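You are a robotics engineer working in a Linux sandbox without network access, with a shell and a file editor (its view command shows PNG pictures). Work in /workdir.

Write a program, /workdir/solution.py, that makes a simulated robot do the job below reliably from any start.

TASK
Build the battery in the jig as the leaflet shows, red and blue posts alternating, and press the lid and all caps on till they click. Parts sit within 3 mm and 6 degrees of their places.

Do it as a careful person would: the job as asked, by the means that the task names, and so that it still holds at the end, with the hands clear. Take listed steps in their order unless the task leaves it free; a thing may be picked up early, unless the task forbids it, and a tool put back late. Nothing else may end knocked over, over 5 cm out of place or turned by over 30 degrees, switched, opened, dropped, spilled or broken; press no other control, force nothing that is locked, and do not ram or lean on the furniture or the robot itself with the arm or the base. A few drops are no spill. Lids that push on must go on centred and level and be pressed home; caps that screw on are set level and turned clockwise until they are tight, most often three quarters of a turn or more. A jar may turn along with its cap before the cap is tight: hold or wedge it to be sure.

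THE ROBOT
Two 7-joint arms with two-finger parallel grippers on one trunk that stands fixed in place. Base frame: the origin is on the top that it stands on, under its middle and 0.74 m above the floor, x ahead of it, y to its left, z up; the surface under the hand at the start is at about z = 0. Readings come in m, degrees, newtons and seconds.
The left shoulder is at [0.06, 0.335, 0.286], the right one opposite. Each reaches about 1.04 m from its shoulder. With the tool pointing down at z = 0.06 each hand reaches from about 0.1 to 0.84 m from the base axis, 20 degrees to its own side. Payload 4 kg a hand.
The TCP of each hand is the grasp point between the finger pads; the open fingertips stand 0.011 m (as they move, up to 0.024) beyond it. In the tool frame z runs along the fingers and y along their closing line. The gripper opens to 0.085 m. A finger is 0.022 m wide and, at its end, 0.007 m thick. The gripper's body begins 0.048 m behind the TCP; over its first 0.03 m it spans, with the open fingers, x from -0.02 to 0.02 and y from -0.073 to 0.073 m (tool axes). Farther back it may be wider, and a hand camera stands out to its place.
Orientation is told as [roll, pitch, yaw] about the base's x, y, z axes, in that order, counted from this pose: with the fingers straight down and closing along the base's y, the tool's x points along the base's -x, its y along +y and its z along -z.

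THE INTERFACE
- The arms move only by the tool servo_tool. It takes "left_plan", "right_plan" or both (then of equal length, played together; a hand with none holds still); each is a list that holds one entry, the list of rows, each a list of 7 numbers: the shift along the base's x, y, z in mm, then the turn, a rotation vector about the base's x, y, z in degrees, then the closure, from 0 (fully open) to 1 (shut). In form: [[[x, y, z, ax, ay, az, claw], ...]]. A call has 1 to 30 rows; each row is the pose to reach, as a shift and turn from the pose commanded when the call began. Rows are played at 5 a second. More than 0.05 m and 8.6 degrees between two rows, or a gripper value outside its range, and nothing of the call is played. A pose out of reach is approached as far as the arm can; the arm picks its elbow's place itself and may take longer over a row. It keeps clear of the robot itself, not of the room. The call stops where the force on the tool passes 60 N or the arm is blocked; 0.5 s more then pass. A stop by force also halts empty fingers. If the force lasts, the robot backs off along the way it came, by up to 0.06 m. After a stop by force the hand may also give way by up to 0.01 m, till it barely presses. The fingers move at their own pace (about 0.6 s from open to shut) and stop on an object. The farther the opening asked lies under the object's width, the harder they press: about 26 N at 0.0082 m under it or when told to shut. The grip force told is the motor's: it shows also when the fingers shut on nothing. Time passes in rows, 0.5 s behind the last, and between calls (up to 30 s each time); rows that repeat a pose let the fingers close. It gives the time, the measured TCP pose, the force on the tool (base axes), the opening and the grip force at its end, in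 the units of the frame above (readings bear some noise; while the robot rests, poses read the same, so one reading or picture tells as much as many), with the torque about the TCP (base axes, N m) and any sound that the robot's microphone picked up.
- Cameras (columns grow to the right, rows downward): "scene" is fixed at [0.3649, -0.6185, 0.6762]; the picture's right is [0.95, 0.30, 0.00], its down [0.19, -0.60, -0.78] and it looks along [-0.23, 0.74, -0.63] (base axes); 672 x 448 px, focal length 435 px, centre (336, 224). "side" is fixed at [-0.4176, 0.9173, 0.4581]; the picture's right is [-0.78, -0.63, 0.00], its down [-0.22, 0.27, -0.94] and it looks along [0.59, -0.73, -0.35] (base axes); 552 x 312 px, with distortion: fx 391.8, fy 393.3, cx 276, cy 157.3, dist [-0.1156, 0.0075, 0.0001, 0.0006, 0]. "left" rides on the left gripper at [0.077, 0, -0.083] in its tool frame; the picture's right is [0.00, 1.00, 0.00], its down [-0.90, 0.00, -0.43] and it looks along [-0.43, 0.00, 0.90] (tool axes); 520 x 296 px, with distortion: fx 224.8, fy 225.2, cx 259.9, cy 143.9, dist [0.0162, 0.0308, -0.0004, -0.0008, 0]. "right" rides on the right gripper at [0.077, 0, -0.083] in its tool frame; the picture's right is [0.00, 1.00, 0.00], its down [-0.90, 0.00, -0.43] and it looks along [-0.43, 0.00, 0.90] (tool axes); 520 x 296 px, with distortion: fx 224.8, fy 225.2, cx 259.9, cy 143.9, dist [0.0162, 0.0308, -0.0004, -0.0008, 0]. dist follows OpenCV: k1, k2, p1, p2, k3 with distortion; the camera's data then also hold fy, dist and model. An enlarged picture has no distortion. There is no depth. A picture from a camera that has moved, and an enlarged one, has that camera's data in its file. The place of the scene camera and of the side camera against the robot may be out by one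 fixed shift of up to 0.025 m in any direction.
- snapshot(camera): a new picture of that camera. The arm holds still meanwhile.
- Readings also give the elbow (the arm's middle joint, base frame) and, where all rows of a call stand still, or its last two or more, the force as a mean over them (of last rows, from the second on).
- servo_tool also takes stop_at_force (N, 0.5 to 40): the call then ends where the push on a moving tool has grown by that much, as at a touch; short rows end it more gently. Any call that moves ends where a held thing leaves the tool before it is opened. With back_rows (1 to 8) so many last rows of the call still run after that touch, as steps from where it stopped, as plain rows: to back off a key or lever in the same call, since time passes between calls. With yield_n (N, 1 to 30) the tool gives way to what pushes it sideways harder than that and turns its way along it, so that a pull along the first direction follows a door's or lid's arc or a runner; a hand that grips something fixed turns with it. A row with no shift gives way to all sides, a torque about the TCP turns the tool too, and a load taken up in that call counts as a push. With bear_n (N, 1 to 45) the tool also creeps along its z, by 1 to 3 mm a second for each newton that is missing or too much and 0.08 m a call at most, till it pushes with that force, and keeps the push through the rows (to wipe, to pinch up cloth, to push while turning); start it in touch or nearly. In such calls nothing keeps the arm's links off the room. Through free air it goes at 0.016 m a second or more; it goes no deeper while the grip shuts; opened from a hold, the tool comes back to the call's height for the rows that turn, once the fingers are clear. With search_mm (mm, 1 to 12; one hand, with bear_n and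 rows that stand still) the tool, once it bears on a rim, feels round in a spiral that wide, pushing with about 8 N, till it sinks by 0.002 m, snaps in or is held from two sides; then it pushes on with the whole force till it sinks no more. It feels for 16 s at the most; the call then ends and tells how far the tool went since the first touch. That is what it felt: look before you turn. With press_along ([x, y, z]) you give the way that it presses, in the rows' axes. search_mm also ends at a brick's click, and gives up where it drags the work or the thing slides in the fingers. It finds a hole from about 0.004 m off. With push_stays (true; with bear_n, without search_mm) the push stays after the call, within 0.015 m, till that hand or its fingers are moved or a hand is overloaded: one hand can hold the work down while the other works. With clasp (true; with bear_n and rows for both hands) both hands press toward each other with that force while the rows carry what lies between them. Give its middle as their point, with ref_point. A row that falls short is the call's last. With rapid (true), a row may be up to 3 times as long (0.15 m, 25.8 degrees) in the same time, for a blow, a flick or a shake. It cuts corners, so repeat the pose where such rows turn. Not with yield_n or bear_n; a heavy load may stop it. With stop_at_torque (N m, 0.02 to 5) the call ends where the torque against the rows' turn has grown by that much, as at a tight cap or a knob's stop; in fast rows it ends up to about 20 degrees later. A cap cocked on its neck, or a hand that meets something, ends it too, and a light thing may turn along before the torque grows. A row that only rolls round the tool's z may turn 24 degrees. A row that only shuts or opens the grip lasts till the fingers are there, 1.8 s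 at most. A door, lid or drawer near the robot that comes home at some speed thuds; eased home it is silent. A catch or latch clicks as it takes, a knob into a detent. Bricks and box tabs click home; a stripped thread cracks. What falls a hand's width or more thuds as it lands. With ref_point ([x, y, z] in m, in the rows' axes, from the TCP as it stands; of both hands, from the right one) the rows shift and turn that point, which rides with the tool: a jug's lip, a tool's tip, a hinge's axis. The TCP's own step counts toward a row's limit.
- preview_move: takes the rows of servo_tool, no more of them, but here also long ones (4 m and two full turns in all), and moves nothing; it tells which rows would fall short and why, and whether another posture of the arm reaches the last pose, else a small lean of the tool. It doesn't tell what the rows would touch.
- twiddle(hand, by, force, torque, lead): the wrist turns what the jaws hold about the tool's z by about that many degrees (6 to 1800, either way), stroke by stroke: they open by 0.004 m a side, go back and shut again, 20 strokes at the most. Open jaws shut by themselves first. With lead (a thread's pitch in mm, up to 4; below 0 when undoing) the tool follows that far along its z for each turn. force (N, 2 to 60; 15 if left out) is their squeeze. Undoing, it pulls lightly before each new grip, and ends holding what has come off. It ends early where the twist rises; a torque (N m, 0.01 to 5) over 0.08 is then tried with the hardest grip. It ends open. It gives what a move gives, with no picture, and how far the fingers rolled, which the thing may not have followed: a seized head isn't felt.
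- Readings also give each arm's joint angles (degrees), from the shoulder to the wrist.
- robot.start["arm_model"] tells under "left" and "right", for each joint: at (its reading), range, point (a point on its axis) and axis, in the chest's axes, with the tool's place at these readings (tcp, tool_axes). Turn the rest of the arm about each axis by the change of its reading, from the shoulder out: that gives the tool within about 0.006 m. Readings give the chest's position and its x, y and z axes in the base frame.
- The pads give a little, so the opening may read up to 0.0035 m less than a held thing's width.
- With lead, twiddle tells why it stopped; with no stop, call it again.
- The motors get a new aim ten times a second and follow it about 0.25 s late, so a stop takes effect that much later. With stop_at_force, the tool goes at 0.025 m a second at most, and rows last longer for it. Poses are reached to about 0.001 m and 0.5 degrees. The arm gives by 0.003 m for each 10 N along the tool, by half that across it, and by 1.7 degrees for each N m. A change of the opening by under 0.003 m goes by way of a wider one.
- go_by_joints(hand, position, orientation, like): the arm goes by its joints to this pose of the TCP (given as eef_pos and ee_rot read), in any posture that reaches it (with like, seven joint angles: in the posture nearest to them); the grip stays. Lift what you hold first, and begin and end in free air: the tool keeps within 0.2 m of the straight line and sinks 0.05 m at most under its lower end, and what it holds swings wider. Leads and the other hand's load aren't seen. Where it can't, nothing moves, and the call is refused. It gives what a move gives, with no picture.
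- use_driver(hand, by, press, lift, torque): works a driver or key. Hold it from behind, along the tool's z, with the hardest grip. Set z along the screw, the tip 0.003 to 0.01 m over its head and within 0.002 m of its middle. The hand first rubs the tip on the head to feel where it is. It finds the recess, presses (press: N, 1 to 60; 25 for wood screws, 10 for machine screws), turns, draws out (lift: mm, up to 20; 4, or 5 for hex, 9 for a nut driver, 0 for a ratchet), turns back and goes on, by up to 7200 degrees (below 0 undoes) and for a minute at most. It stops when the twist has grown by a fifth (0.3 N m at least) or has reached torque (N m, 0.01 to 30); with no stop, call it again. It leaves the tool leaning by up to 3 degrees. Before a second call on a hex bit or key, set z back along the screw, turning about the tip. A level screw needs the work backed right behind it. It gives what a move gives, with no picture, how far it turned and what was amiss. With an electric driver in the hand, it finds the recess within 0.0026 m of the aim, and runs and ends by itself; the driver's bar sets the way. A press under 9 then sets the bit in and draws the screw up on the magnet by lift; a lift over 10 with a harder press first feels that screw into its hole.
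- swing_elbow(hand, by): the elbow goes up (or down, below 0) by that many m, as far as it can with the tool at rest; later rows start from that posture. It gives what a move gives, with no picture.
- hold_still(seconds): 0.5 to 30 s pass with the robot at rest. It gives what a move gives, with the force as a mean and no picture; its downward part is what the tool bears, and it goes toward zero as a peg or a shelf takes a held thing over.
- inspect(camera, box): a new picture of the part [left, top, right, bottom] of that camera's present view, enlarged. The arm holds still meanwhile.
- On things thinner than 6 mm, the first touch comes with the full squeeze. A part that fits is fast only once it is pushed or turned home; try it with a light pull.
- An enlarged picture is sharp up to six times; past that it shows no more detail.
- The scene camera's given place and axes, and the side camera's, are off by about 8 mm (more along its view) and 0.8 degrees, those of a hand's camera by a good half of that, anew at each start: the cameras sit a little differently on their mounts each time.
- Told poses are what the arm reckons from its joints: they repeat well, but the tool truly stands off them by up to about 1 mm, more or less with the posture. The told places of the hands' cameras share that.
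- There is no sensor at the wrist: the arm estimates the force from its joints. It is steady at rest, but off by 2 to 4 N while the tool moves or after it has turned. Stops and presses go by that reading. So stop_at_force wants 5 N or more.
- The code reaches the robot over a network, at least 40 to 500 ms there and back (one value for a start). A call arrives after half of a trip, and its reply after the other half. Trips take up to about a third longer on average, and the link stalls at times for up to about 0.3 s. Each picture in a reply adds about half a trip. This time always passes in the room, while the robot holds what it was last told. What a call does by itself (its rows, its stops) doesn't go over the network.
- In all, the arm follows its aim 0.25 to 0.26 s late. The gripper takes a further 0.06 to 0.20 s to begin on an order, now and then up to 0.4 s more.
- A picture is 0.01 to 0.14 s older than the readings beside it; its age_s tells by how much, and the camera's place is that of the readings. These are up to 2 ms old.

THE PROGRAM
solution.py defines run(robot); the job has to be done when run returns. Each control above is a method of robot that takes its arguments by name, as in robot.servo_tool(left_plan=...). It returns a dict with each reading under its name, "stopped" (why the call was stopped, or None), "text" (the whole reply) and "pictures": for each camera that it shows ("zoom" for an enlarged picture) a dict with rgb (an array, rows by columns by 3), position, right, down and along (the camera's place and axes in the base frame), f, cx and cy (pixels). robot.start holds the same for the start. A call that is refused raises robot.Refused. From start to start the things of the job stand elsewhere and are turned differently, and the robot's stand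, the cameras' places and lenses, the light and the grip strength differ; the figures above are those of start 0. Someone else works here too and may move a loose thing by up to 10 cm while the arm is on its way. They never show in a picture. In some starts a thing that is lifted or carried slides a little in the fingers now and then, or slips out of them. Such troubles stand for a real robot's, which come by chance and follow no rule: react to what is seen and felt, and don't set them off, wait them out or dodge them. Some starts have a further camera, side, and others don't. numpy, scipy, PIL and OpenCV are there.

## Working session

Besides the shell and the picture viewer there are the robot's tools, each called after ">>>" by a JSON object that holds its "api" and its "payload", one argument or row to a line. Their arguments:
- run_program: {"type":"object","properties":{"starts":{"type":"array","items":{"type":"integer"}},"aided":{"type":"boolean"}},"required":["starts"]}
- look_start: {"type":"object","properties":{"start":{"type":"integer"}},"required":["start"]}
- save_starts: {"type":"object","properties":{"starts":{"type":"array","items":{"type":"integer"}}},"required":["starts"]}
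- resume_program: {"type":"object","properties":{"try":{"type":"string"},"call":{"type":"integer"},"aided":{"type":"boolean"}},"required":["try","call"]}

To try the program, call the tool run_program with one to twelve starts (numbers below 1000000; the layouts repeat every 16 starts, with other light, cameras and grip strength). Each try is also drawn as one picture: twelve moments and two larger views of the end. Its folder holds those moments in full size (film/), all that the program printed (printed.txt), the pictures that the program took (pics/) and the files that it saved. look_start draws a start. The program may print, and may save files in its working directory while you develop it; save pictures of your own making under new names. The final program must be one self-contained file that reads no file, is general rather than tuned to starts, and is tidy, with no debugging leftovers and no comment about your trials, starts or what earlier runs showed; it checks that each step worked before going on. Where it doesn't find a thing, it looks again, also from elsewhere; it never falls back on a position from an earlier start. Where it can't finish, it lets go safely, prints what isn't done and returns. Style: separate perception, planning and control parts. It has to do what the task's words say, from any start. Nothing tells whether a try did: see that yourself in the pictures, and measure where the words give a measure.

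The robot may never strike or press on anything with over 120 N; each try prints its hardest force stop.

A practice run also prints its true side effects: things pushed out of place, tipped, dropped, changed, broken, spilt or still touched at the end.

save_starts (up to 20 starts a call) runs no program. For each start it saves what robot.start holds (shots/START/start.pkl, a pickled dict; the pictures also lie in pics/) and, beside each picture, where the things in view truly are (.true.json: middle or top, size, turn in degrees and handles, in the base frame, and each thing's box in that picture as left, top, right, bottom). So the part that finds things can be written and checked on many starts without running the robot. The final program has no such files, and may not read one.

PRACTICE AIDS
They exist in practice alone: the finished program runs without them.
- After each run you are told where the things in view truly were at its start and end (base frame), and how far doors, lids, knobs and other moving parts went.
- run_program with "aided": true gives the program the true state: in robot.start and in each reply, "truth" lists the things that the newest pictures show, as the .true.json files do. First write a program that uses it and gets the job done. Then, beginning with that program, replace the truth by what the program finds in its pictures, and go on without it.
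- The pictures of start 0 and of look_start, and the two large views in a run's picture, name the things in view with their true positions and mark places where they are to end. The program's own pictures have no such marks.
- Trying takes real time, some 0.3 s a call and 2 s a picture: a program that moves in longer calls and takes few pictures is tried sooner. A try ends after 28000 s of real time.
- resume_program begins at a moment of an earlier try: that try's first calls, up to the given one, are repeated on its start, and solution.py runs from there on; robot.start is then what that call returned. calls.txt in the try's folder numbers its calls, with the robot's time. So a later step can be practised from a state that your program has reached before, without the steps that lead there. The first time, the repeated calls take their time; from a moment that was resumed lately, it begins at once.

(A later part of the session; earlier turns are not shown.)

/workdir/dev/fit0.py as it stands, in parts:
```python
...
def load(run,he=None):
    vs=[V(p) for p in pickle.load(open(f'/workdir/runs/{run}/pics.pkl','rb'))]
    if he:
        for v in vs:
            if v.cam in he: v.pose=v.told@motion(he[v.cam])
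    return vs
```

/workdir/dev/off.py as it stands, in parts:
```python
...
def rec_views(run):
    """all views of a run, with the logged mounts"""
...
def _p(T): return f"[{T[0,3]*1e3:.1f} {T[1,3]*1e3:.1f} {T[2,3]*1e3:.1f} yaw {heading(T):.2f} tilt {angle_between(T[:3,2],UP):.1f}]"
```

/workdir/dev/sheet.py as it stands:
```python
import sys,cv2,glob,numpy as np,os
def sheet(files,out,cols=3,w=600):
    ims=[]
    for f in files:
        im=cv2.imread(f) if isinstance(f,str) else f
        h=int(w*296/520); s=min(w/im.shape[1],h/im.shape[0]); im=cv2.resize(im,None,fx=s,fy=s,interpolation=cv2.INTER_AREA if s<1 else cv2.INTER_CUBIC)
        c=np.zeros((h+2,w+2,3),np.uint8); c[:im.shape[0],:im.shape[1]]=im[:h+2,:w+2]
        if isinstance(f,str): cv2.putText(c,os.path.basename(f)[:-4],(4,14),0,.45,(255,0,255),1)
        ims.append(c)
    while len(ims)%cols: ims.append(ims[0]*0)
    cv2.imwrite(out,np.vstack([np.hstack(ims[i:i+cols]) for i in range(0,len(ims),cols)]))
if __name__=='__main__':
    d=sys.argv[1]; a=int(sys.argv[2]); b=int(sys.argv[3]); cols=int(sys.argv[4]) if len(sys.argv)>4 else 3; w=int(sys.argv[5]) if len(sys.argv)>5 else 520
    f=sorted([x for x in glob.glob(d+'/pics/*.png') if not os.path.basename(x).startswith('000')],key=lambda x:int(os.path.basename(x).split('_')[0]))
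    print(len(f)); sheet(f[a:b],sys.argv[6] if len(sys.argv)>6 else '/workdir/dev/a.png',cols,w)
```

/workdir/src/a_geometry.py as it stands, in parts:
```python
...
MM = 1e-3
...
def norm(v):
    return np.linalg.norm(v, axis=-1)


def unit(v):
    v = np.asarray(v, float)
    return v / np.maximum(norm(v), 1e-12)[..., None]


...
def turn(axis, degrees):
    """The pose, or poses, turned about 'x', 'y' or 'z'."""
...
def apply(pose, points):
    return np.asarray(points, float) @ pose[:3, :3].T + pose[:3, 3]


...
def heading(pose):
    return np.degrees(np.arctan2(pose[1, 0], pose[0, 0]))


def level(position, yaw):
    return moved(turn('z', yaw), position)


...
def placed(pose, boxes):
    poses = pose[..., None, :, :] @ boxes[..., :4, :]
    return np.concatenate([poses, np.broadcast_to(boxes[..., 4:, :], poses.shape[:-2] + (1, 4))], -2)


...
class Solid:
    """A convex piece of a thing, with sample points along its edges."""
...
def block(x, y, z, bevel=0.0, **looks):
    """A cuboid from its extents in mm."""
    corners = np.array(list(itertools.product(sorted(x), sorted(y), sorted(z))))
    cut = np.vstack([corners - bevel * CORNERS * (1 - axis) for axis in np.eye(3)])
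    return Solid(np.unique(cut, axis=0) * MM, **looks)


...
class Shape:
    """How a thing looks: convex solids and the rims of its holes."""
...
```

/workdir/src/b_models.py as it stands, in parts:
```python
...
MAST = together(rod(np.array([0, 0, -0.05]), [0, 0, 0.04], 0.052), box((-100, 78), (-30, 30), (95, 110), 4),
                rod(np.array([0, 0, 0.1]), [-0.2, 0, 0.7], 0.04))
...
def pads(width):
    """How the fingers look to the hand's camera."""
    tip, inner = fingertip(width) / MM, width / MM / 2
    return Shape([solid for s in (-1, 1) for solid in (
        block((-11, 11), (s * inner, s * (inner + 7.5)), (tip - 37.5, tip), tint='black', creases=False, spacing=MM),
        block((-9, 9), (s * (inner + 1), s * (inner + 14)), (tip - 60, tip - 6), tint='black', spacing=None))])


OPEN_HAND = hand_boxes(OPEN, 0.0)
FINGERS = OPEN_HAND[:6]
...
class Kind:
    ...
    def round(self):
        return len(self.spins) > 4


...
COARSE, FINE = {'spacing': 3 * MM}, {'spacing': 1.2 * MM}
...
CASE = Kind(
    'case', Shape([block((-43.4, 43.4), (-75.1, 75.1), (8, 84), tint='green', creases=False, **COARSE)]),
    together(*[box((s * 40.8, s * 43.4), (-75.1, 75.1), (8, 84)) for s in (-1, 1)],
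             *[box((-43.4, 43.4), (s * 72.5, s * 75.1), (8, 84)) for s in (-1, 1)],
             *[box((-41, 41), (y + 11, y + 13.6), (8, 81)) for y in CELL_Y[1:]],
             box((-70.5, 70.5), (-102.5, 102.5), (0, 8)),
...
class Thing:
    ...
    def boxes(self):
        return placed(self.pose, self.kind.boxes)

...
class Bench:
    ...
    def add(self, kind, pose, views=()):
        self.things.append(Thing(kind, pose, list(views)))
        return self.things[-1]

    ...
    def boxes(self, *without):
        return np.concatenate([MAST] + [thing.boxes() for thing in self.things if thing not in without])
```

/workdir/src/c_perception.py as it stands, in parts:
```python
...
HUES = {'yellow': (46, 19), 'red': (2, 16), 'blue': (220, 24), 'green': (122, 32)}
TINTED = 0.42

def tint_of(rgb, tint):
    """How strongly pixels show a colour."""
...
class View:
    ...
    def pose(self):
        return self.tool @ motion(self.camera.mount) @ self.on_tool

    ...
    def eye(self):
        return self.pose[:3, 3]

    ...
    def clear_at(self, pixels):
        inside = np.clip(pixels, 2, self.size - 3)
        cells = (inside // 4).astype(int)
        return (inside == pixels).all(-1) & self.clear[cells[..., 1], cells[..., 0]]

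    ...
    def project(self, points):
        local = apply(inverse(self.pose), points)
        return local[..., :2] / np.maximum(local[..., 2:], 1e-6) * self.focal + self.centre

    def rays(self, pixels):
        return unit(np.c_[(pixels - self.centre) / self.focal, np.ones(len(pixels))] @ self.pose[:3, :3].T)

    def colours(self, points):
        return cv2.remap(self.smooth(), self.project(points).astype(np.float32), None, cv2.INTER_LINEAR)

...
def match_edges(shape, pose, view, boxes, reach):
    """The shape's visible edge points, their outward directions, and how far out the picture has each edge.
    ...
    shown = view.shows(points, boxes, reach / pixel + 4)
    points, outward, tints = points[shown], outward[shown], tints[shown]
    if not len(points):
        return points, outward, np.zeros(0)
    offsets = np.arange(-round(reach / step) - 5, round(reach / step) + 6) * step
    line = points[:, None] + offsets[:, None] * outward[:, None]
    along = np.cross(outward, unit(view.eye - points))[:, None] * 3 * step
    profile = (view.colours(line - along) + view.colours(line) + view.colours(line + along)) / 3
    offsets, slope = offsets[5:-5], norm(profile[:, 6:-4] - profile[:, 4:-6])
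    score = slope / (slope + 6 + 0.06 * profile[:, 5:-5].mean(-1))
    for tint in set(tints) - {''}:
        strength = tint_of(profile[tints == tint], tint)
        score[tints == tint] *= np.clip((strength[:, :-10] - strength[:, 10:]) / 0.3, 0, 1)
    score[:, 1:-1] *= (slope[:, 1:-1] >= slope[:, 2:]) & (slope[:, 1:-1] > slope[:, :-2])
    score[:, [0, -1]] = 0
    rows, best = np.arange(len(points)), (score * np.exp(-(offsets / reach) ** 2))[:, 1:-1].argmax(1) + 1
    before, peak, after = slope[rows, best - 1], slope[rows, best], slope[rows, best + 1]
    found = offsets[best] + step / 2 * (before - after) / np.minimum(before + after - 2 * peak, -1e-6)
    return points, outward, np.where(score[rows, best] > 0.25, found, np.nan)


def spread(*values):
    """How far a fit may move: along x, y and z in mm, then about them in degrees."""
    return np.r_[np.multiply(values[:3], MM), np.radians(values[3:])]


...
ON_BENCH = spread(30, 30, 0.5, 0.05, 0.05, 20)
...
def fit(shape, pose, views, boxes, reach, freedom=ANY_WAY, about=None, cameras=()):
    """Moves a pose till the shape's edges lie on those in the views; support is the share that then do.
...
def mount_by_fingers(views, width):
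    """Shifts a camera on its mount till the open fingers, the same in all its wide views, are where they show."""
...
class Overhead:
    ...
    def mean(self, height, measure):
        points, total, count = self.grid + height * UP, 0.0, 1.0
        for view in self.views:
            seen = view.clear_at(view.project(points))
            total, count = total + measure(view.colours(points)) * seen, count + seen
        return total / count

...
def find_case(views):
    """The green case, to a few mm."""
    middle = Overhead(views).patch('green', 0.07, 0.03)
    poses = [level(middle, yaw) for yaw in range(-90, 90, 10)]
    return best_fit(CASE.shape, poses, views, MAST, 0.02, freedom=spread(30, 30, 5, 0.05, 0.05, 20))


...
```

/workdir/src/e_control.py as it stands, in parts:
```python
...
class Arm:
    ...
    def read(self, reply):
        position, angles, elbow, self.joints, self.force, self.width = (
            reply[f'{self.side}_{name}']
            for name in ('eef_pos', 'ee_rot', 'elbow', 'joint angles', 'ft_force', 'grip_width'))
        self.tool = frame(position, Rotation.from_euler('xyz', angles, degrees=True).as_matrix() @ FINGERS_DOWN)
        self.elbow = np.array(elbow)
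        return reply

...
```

View /workdir/dev/a.png

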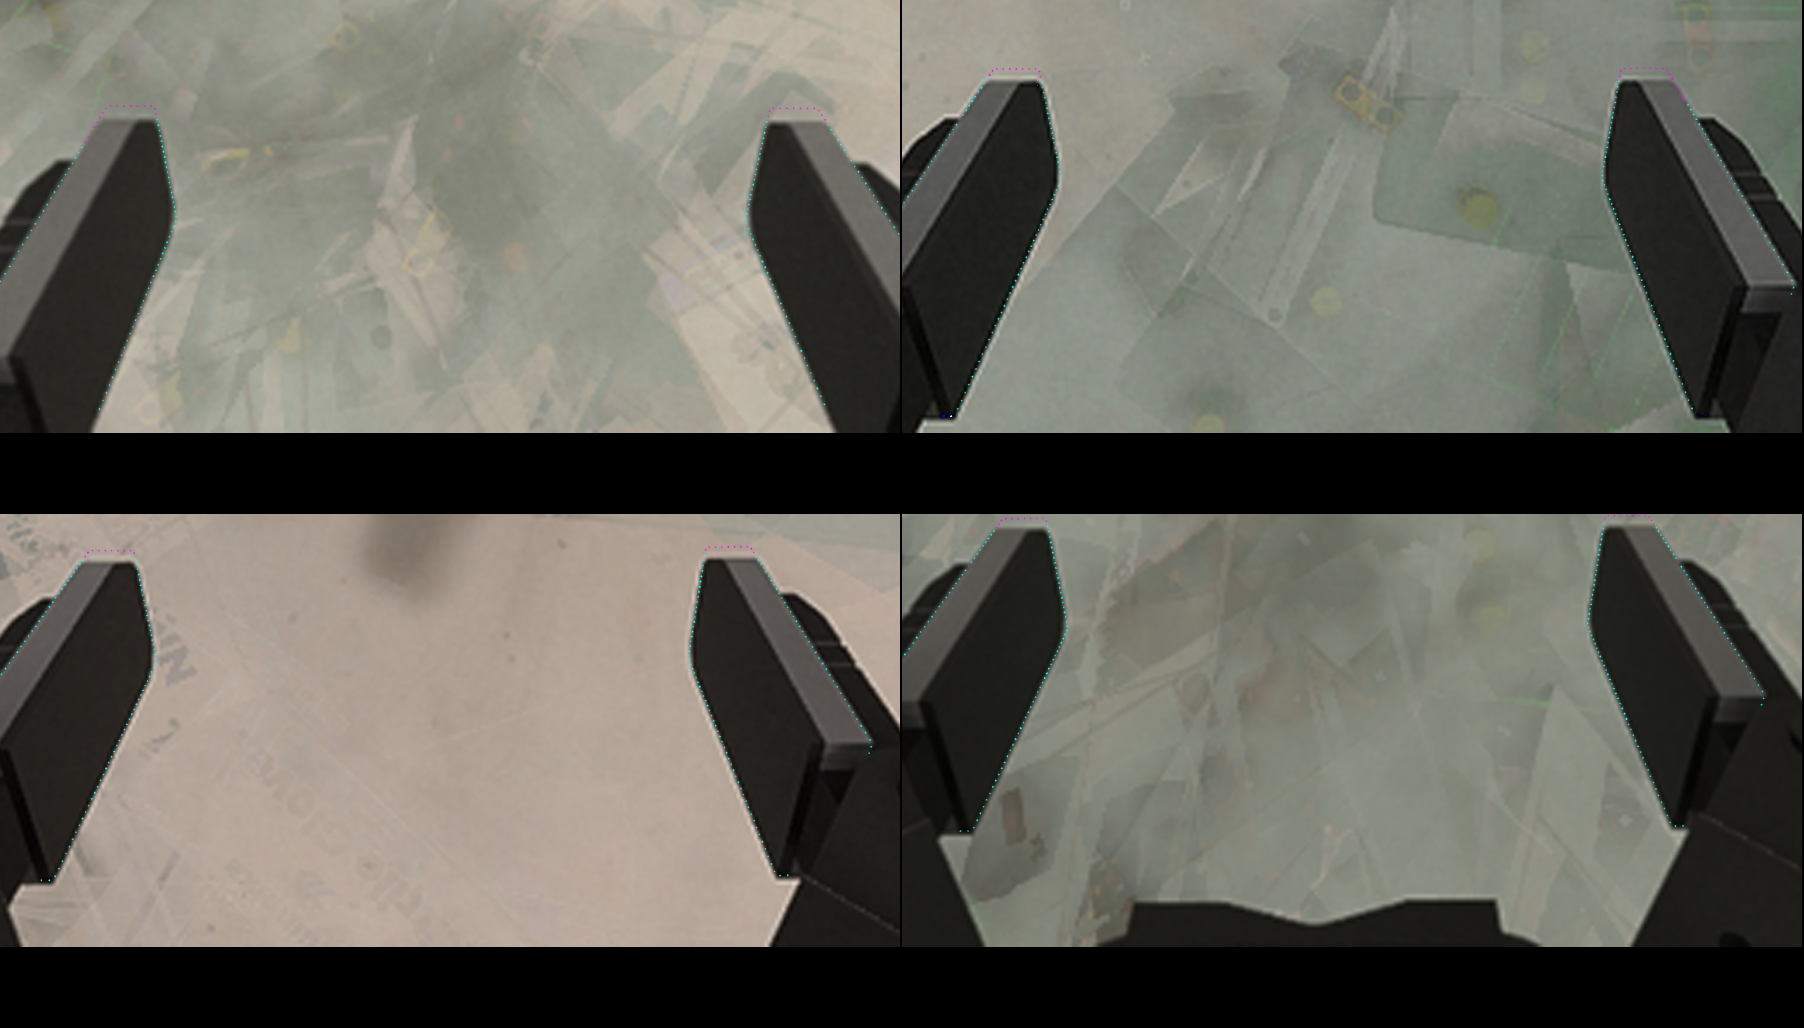

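```bash
cd /workdir && python3 - <<'E'
p='src/b_models.py'; s=open(p).read()
a=s.index("    return Shape([solid for s in (-1, 1) for solid in (\n        block((-11, 11)"); b=s.index("OPEN_HAND =")
s=s[:a]+'''    side = [(11, tip - 37.5)] + [(6.8 + 4.2 * np.cos(a), tip - 4.2 + 4.2 * np.sin(a)) for a in np.arange(7) * np.pi / 12]
    pad = np.array([(s * x, inner + y, z) for x, z in side for s in (-1, 1) for y in (0.65, 7.55)]) * MM
    return Shape([solid for s in (-1, 1) for solid in (
        Solid(pad * [1, s, 1], tint='black', creases=False, spacing=MM),
        block((-9, 9), (s * (inner + 2), s * (inner + 14)), (tip - 60, tip - 6), tint='black', spacing=None))])


'''+s[b:]
open(p,'w').write(s)
E
cat > dev/t2.py <<'E'
exec(open('/workdir/dev/off.py').read())
JIG=Shape(CASE.shape.solids+[block((-70.5, 70.5), (-102.5, 102.5), (0, 8),**COARSE)])
for st in (0,5,7,13):
    vs,pilot,bench=rec_views(f'011_start{st}')
    cams=[a.camera for a in pilot.arms]
    W=[v for v in vs if v.wide]; Z=[v for v in vs if not v.wide]
    def fingers(): return [round(mount_by_fingers([v for v in W if v.camera is c],W[0].width),2) for c in cams]
    for c in cams: c.mount=np.zeros(6)
    t=time.time(); print(st,fingers(),[(c.mount*1e3).round(1) for c in cams],round(time.time()-t,1))
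    r=find_case(W); print('  rough',_p(r.pose),round(r.support,2))
    for name,shape,views,nb in (('wide',CASE.shape,W,5),('widejig',JIG,W,4),('zoom',CASE.shape,Z,5),('zoomjig',JIG,Z,4)):
        f=r
        for c in cams: c.mount[3:]=0
        for reach in (0.008,0.004):
            f=fit(shape,level(f.pose[:3,3]*[1,1,0],heading(f.pose)),views,np.concatenate([MAST,placed(f.pose,CASE.boxes[-nb:])]),reach,spread(30,30,10,.05,.05,20),cameras=cams)
        print('   ',name,_p(f.pose),round(f.support,2),[(c.mount[3:]*1e3).round(1) for c in cams])
    B=np.concatenate([MAST,placed(f.pose,CASE.boxes[-nb:])])
    print([(np.nanpercentile(abs(match_edges(shape,f.pose,v,B,.003)[2]),70)*1e3).round(2) for v in Z])
    print([(np.nanmedian(match_edges(CASE.shape,f.pose,v,B,.003)[2])*1e3).round(2) for v in Z])
    print([((fit(shape,f.pose,[v],B,.003,spread(5,5,5,.01,.01,.01)).pose-f.pose)[:3,3]*1e3).round(1) for v in Z])
E
python3 dev/t2.py | sed 's/np.float64//g; s/array//g'
```

```text
0 [(0.95), (0.96)] [([ 7.6, -2.2,  6. ,  0. ,  0. ,  0. ]), ([ 6.2,  3.9, -2.2,  0. ,  0. ,  0. ])] 4.2
  rough [200.8 198.0 -4.7 yaw 0.04 tilt 0.0] 0.86
    wide [201.2 198.2 -6.4 yaw 0.13 tilt 0.0] 0.92 [([-0.5,  6.6, -7. ]), ([7.5, 6.7, 5.9])]
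    widejig [201.2 197.7 -4.7 yaw -0.01 tilt 0.0] 0.95 [([-1.7,  3.1, -3.7]), ([7.3, 7.8, 7.9])]
    zoom [200.2 198.6 0.1 yaw -0.38 tilt 0.0] 0.89 [([7.6, 6.1, 2. ]), ([0.1, 5.2, 7.6])]
    zoomjig [200.6 199.1 1.3 yaw -0.09 tilt 0.0] 0.93 [([5. , 4.4, 0.8]), ([2.8, 8.4, 2.1])]
[(0.87), (0.43), (0.28), (0.34), (1.04), (1.25), (1.19)]
[(0.02), (-0.12), (0.07), (-0.05), (-0.92), (-0.7), (-0.9)]
[([ 0.7,  0.7, -0.4]), ([ 0.2, -0.2, -0.4]), ([-0.1, -0.1,  0.7]), ([ 0.1, -0.9,  0.8]), ([-0.2,  0. , -1.1]), ([-1. , -1.4,  0.9]), ([-1.7,  0.3, -3.7])]
5 [(0.99), (1.0)] [([ 2.1,  4.3, -5.5,  0. ,  0. ,  0. ]), ([ -1. ,   3. , -10.1,   0. ,   0. ,   0. ])] 3.8
  rough [201.8 -101.3 -5.8 yaw -0.01 tilt 0.0] 0.89
    wide [201.5 -99.8 -5.7 yaw -0.13 tilt 0.0] 0.94 [([-5.7,  1.8, -2. ]), ([-5.2, -2.3,  3.8])]
    widejig [201.0 -100.4 -3.3 yaw -0.12 tilt 0.0] 0.93 [([-4.4, -0.7,  2.3]), ([-7.5, -1.1,  2.8])]
    zoom [199.0 -100.5 -0.5 yaw -0.15 tilt 0.0] 0.93 [([-5.1,  4.1,  5.1]), ([-11. ,  -4.2,   0.9])]
    zoomjig [198.6 -100.2 0.4 yaw -0.18 tilt 0.0] 0.88 [([-5.1,  6.4,  4.7]), ([-11.2,  -3.8,   2.1])]
[(0.62), (0.65), (0.68), (1.35), (0.57), (0.53), (0.8), (0.87)]
[(0.25), (-0.19), (-0.66), (-0.66), (-0.11), (0.17), (-0.05), (-0.27)]
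[([ 0.2, -0.7,  0.4]), ([ 0.6, -0.1,  0.1]), ([ 0.3, -0.7, -1. ]), ([1.7, 0.4, 0.4]), ([-0.3, -0.1, -0.4]), ([-0.2,  0.5,  0.6]), ([-0.7,  0.2,  0.1]), ([-0.8,  0.1, -0. ])]
7 [(0.99), (0.99)] [([3.5, 1.6, 0.7, 0. , 0. , 0. ]), ([ 1.2,  0.5, -0.4,  0. ,  0. ,  0. ])] 3.3
  rough [200.2 -199.3 -5.8 yaw -0.21 tilt 0.0] 0.82
    wide [201.2 -198.2 -6.7 yaw -0.31 tilt 0.0] 0.91 [([ -4.8,  -1.3, -13.6]), ([ 0.2, -2.1,  2.3])]
    widejig [201.6 -197.8 -5.5 yaw -0.21 tilt 0.0] 0.92 [([ -5.3,  -2.5, -12.6]), ([ 1.7, -3. ,  3.4])]
    zoom [200.6 -199.8 -0.2 yaw 0.01 tilt 0.0] 0.89 [([-0.9, -2.4, -7.5]), ([-8.2, -3.3, -3. ])]
    zoomjig [200.4 -199.9 0.6 yaw -0.05 tilt 0.0] 0.88 [([-1.8, -0.8, -5.9]), ([-7.7, -1.3, -4.3])]
[(0.84), (0.76), (0.88), (0.85), (0.55), (0.45), (0.9)]
[(-0.81), (0.04), (-0.87), (-0.46), (-0.12), (-0.02), (0.54)]
[([ 0.5,  0.2, -0. ]), ([-0.4, -0. ,  1.2]), ([-0.7,  0.9, -2.3]), ([-0.3, -0.8, -0.3]), ([ 0.1,  0.4, -0.6]), ([-0.3, -0. ,  0.8]), ([0.5, 0.7, 0.3])]
13 [(1.0), (0.94)] [([-4.4,  2.8,  0.3,  0. ,  0. ,  0. ]), ([ 1.7,  1.9, -4.4,  0. ,  0. ,  0. ])] 2.6
  rough [197.7 -101.4 -2.4 yaw -0.28 tilt 0.0] 0.82
    wide [201.7 -100.0 -5.7 yaw 0.08 tilt 0.0] 0.91 [([ -5.4,  -7.4, -10.3]), ([ -3.8, -12.4,  -8.3])]
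    widejig [201.0 -100.5 -2.6 yaw 0.08 tilt 0.0] 0.94 [([-2.5, -7.4, -7. ]), ([ -1.3, -12.5,  -5.2])]
    zoom [199.7 -100.9 0.2 yaw 0.03 tilt 0.0] 0.95 [([-1.9, -2.6, -6. ]), ([ 0.2, -8.1, -9.2])]
    zoomjig [199.7 -100.6 0.4 yaw 0.08 tilt 0.0] 0.85 [([-3. , -3.4, -5.9]), ([ 1.7, -8.1, -8.6])]
[(1.09), (1.37), (1.21), (0.56), (0.63), (0.39), (0.58), (1.03)]
[(-0.93), (-0.13), (-0.48), (-0.14), (-0.01), (0.04), (-0.02), (-0.68)]
[([ 0.6, -0.4, -2.7]), ([-0.4, -0.9,  0.1]), ([-0.2,  1.1, -1.7]), ([-0. , -0.4,  1.3]), ([-0.6, -0.1,  0.8]), ([0.2, 0.1, 1.2]), ([ 0. ,  0.6, -0.1]), ([-0.7, -0.7, -2.1])]
```

```bash
cd /workdir && python3 - <<'E'
p='src/c_perception.py'; s=open(p).read()
s=s.replace("""    offsets, slope = offsets[5:-5], norm(profile[:, 6:-4] - profile[:, 4:-6])
    score = slope / (slope + 6 + 0.06 * profile[:, 5:-5].mean(-1))
    for tint in set(tints) - {''}:
        strength = tint_of(profile[tints == tint], tint)
        score[tints == tint] *= np.clip((strength[:, :-10] - strength[:, 10:]) / 0.3, 0, 1)
""","""    offsets, fall = offsets[5:-5], profile[:, 4:-6] - profile[:, 6:-4]
    slope, score = norm(fall), np.ones(fall.shape[:2])
    for tint in set(tints) - {''}:
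        strength = tint_of(profile[tints == tint], tint)
        slope[tints == tint] = np.maximum(fall[tints == tint] @ unit(CONTRASTS[tint]), 0)
        score[tints == tint] = 1.5 * np.clip((strength[:, :-10] - strength[:, 10:]) / 0.3, 0, 1)
    score *= slope / (slope + 6 + 0.06 * profile[:, 5:-5].mean(-1))
""")
s=s.replace("TINTED = ","CONTRASTS = {'yellow': (3, 1, -4), 'red': (2, -1, -1), 'blue': (-3, -1, 4), 'green': (-1, 2, -1), 'black': (-1, -1, -1)}\nTINTED = ")
open(p,'w').write(s)
E
python3 dev/t2.py | sed 's/np.float64//g; s/array//g'
```

```text
0 [(0.99), (1.0)] [([ 7.6, -2.2,  6. ,  0. ,  0. ,  0. ]), ([ 6.2,  3.9, -2.1,  0. ,  0. ,  0. ])] 5.5
  rough [200.9 198.7 0.5 yaw -0.12 tilt 0.0] 0.84
    wide [200.8 198.8 -1.7 yaw 0.02 tilt 0.0] 0.98 [([-0.9,  6. , -6.1]), ([5.8, 9.3, 7.3])]
    widejig [200.4 198.3 0.4 yaw -0.03 tilt 0.0] 0.96 [([ 1.8,  5.2, -3. ]), ([ 3.5, 10. ,  6.1])]
    zoom [200.4 199.5 0.4 yaw -0.07 tilt 0.0] 0.94 [([6.1, 5.6, 2.4]), ([4.1, 7.4, 2.6])]
    zoomjig [200.6 199.1 1.3 yaw -0.05 tilt 0.0] 0.92 [([5.2, 4.6, 1.4]), ([2.9, 8. , 1.5])]
[(0.99), (0.33), (0.34), (0.3), (0.86), (0.86), (0.99)]
[(0.21), (-0.09), (-0.05), (-0.05), (-0.19), (-0.44), (0.14)]
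[([ 1. ,  1. , -0.7]), ([ 0. , -0.1, -0.6]), ([-0.2, -0.2,  0.4]), ([-0. , -1. ,  0.3]), ([-0.1, -0.1, -0.1]), ([-0.7, -1.3,  0.6]), ([0.5, 2.8, 1.8])]
5 [(0.99), (1.0)] [([ 2.1,  4.3, -5.5,  0. ,  0. ,  0. ]), ([ -1. ,   3. , -10.1,   0. ,   0. ,   0. ])] 2.4
  rough [201.3 -101.4 -0.1 yaw 0.15 tilt 0.0] 0.86
    wide [200.6 -99.8 0.8 yaw 0.15 tilt 0.0] 0.97 [([-5.2,  3.4, -2.6]), ([-6.5, -3.8,  0.4])]
    widejig [199.5 -100.8 1.8 yaw 0.01 tilt 0.0] 0.95 [([-3.4,  4.3,  3.5]), ([-10.8,  -2.4,  -2.2])]
    zoom [198.6 -100.6 -0.3 yaw -0.12 tilt 0.0] 0.97 [([-4.8,  7.3,  4.3]), ([-9.7, -3.7, -0.1])]
    zoomjig [198.6 -100.3 0.5 yaw -0.21 tilt 0.0] 0.88 [([-5.3,  6.5,  5.1]), ([-10.7,  -3.9,   1.3])]
[(0.75), (0.68), (0.65), (1.25), (0.54), (0.39), (0.79), (0.89)]
[(0.41), (-0.27), (-0.63), (-0.41), (-0.3), (0.11), (-0.08), (-0.45)]
[([ 0.3, -0.9,  0.3]), ([ 0.4, -0.3, -0.2]), ([ 0.1, -0.9, -1.4]), ([2.4, 0.1, 1.8]), ([-0.3, -0.1, -0.5]), ([-0.1,  0.6,  0.4]), ([-0.8,  0.2,  0.1]), ([-0.9,  0.3,  0.1])]
7 [(1.0), (0.99)] [([3.5, 1.6, 0.7, 0. , 0. , 0. ]), ([ 1.2,  0.5, -0.4,  0. ,  0. ,  0. ])] 2.6
  rough [199.7 -199.8 -0.1 yaw -0.14 tilt 0.0] 0.83
    wide [200.8 -198.4 -1.2 yaw -0.09 tilt 0.0] 0.98 [([ -3.3,   0.6, -13.1]), ([-0.3, -1.8,  2.2])]
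    widejig [199.6 -199.7 1.1 yaw -0.18 tilt 0.0] 0.96 [([ 0.2, -0.3, -5.6]), ([-6. ,  2.1,  0. ])]
    zoom [200.4 -199.9 -0.2 yaw 0.07 tilt 0.0] 0.93 [([-1.1, -2.1, -8.6]), ([-8.3, -1.2, -6.9])]
    zoomjig [200.4 -199.9 0.8 yaw -0.08 tilt 0.0] 0.89 [([-1.8, -0.9, -5.4]), ([-8.1, -2.1, -4.5])]
[(0.62), (0.42), (0.89), (0.85), (0.6), (0.41), (0.73)]
[(-0.3), (-0.02), (-0.59), (-0.5), (-0.39), (-0.14), (0.45)]
[([0.3, 0.5, 0.7]), ([-0.1, -0. , -0.1]), ([ 1.2, -1.6,  2.5]), ([ 0.3, -1.7, -1.3]), ([-0. ,  0.5, -0.9]), ([-0.3,  0.1,  0.6]), ([ 0.5,  0.5, -0.1])]
13 [(1.0), (0.98)] [([-4.4,  2.8,  0.3,  0. ,  0. ,  0. ]), ([ 1.7,  1.9, -4.4,  0. ,  0. ,  0. ])] 2.4
  rough [197.1 -101.1 3.7 yaw -0.44 tilt 0.0] 0.92
    wide [201.0 -100.1 0.8 yaw 0.00 tilt 0.0] 0.98 [([ -4.3,  -6.3, -10.3]), ([ -3.1, -12.5,  -8.5])]
    widejig [199.7 -100.5 1.7 yaw 0.18 tilt 0.0] 0.97 [([-2.5, -2.9, -7.4]), ([ -0.1,  -7.9, -10. ])]
    zoom [199.4 -101.0 0.0 yaw -0.12 tilt 0.0] 0.98 [([-4.8, -3.1, -4. ]), ([-1.8, -8.7, -8.1])]
    zoomjig [199.6 -100.7 1.1 yaw 0.03 tilt 0.0] 0.88 [([-4.3, -3.5, -5.8]), ([ 0.1, -8.6, -8.7])]
[(0.8), (0.72), (1.56), (0.65), (0.65), (0.51), (0.65), (1.05)]
[(0.0), (-0.36), (-0.15), (-0.04), (-0.27), (-0.28), (-0.57), (0.03)]
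[([0. , 0.5, 0.9]), ([-0.4, -0.6, -1.4]), ([ 3.3, -0.3,  2.2]), ([-0.3, -0.7,  0.2]), ([-0.7,  0.2,  0.2]), ([ 0.4, -0. ,  0.5]), ([-0.2,  0.6, -1.2]), ([-2. , -2.8, -2.5])]
```

```bash
cd /workdir && cat >> dev/off.py <<'E'
def calibrated(run):
    """views of an old survey run, calibrated (cached)"""
    vs,pilot,bench=rec_views(run); cams=[a.camera for a in pilot.arms]; fn=f'/workdir/runs/{run}/cal.pkl'
    if not os.path.exists(fn):
        W=[v for v in vs if v.wide]
        for c in cams: c.mount=np.zeros(6); mount_by_fingers([v for v in W if v.camera is c],W[0].width)
        f=find_case(W)
        for reach in (0.008,0.003): f=fit(CASE.shape,level(f.pose[:3,3]*[1,1,0],heading(f.pose)),vs,np.concatenate([MAST,placed(f.pose,CASE.boxes[-5:])]),reach,ON_BENCH,cameras=cams)
        pickle.dump((f.pose,[c.mount for c in cams]),open(fn,'wb'))
    pose,ms=pickle.load(open(fn,'rb'))
    for c,m in zip(cams,ms): c.mount=m
    bench.add(CASE,pose); return vs,pilot,bench
def tri(obs):
    A=np.zeros((3,3));b=np.zeros(3)
    for v,uv in obs:
        d=v.rays(np.array([uv],float))[0];M=np.eye(3)-np.outer(d,d);A+=M;b+=M@v.eye
    X=np.linalg.solve(A,b); return X,[round(float(norm(v.project(X)-uv)),1) for v,uv in obs]
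E
cat > dev/t2.py <<'E'
exec(open('/workdir/dev/off.py').read())
for st in (0,5,7,13):
    vs,pilot,bench=calibrated(f'011_start{st}'); print(_p(bench.things[0].pose))
W=[v for v in vs if v.wide]
ims=[]
for i,v in enumerate(W):
    im=v.rgb[...,::-1].copy(); cv2.putText(im,str(i),(4,20),0,.7,(255,0,255),2); ims.append(im)
sheet(ims[:16],'dev/a.png',4,480)
E
python3 dev/t2.py
```

```text
[200.0 199.1 0.5 yaw -0.03 tilt 0.0]
[199.1 -100.3 0.1 yaw 0.07 tilt 0.0]
[200.0 -199.3 0.4 yaw -0.04 tilt 0.0]
[199.5 -100.8 0.3 yaw -0.04 tilt 0.0]
```

View /workdir/dev/a.png

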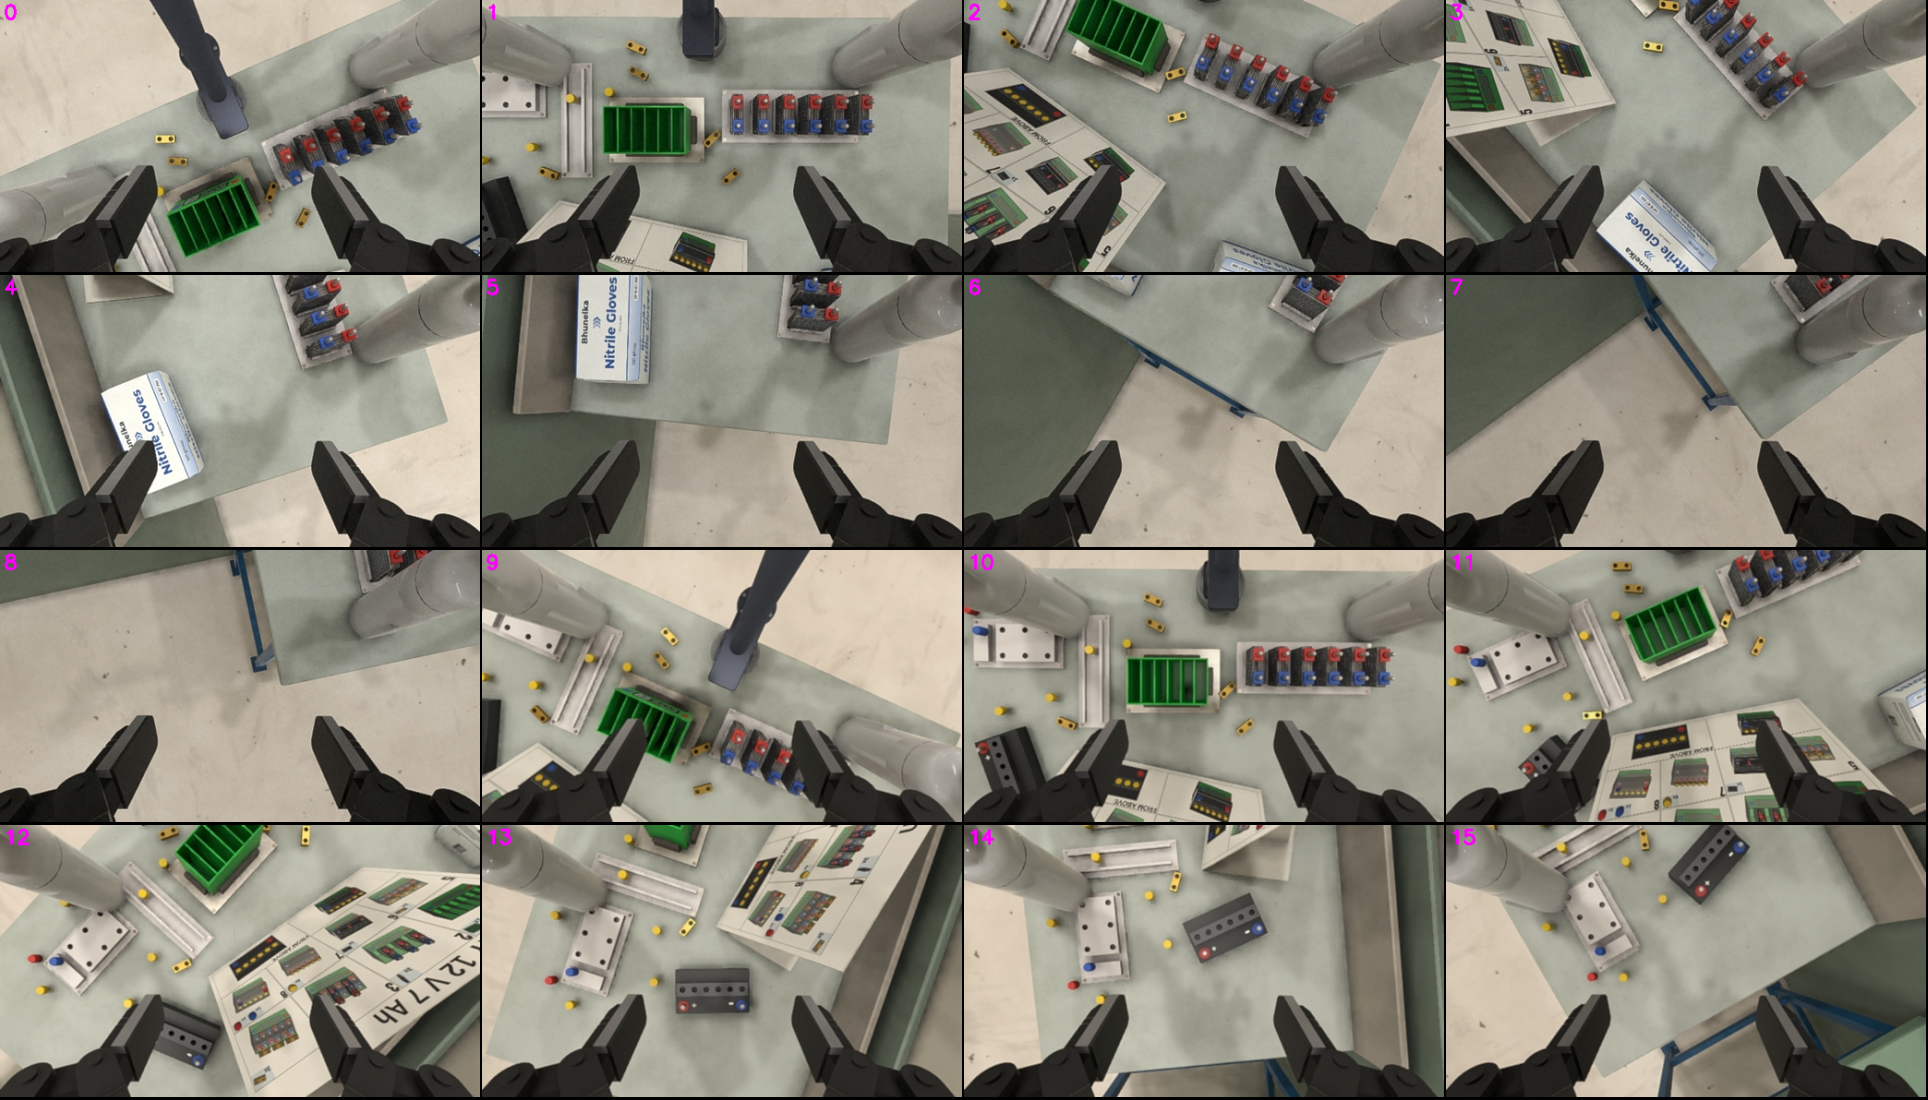

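```bash
cd /workdir && cat > dev/t2.py <<'E'
exec(open('/workdir/dev/off.py').read())
vs,pilot,bench=calibrated(f'011_start13')
W=[v for v in vs if v.wide]; k=520/480
T=lambda *o: tri([(W[i],np.array([x,y])*k) for i,x,y in o])
a=T((2,201,183),(3,169,102),(11,353,149)); b=T((12,209,153),(13,235,102),(14,238,41)); print(a,b,norm(a[0]-b[0]))
print(T((13,311,144),(14,324,55)),T((3,92,145),(4,86,27)))
d=unit(a[0]-b[0]); v=W[13]; r=v.rays(np.array([[361,147]])*k)[0]; p=v.eye+r*((b[0]-v.eye)@d)/(r@d); print(p,p-b[0],norm(p-b[0]))
for s in range(16):
    seen={}
    for f in glob.glob(f'shots/{s}/pics/*.true.json'):
        j=json.load(open(f)); j=j if isinstance(j,list) else j.get('things',j)
        for t in j: seen[t['name']]=t
    if s==0: print(list(seen))
    print(s,[{k:v for k,v in t.items() if k!='box'} for n,t in seen.items() if 'leaf' in n or 'glove' in n])
E
python3 dev/t2.py | cut -c1-420
```

```text
(array([0.4425, 0.0957, 0.0135]), [0.5, 0.7, 1.2]) (array([ 0.3587, -0.314 ,  0.0204]), [0.7, 1.1, 1.1]) 0.4182479896823458
(array([ 0.5555, -0.3479, -0.018 ]), [0.8, 0.8]) (array([ 0.6373,  0.046 , -0.007 ]), [0.3, 0.3])
[ 0.5204 -0.3435  0.2378] [ 0.1617 -0.0294  0.2174] 0.2725608880671107
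['plate group', 'cell link', 'battery lid', 'vent cap']
0 []
1 []
2 []
3 []
4 []
5 []
6 []
7 []
8 []
9 []
10 []
11 []
12 []
13 []
14 []
15 []
```

```bash
cd /workdir && cat > dev/t2.py <<'E'
exec(open('/workdir/dev/off.py').read())
from scipy.optimize import minimize
vs,pilot,bench=calibrated(f'011_start13')
W=[v for v in vs if v.wide]; W=[W[i] for i in (1,2,3,10,11,12,13)]
def warp(x,res=.002,m=0):
    T=level([x[0]*1e-3,-.109,0],x[1])@turn('y',-x[2])
    g=np.stack(np.meshgrid(np.arange(.29+m,.02-m,-res),np.arange(.2+m,-.2-m,-res),0,indexing='ij'),-1)[:,:,0]; P=apply(T,g)
    I=np.array([v.colours(P) for v in W]); M=np.array([v.clear_at(v.project(P)) for v in W])[...,None]
    mean=(I*M).sum(0)/np.maximum(M.sum(0),1); return mean,(abs(I-mean)*M).sum()/M.sum()
r=minimize(lambda x:warp(x)[1],[388,-11.5,53],method='Powell'); print(r.x,r.fun)
im=warp(r.x,.0005,.03)[0][...,::-1].astype(np.uint8).copy()
for u in range(0,321,20): cv2.putText(im,f'-{u}',(0,(320-u)*2+4),0,.4,(255,0,255))
for u in range(-220,221,20): cv2.putText(im,f'|{u}',((230-u)*2-1,12),0,.35,(255,0,255))
cv2.imwrite('dev/a.png',im)
E
python3 dev/t2.py
```

```text
[395.363  -12.1198  60.0604] 27.033063527787757
```

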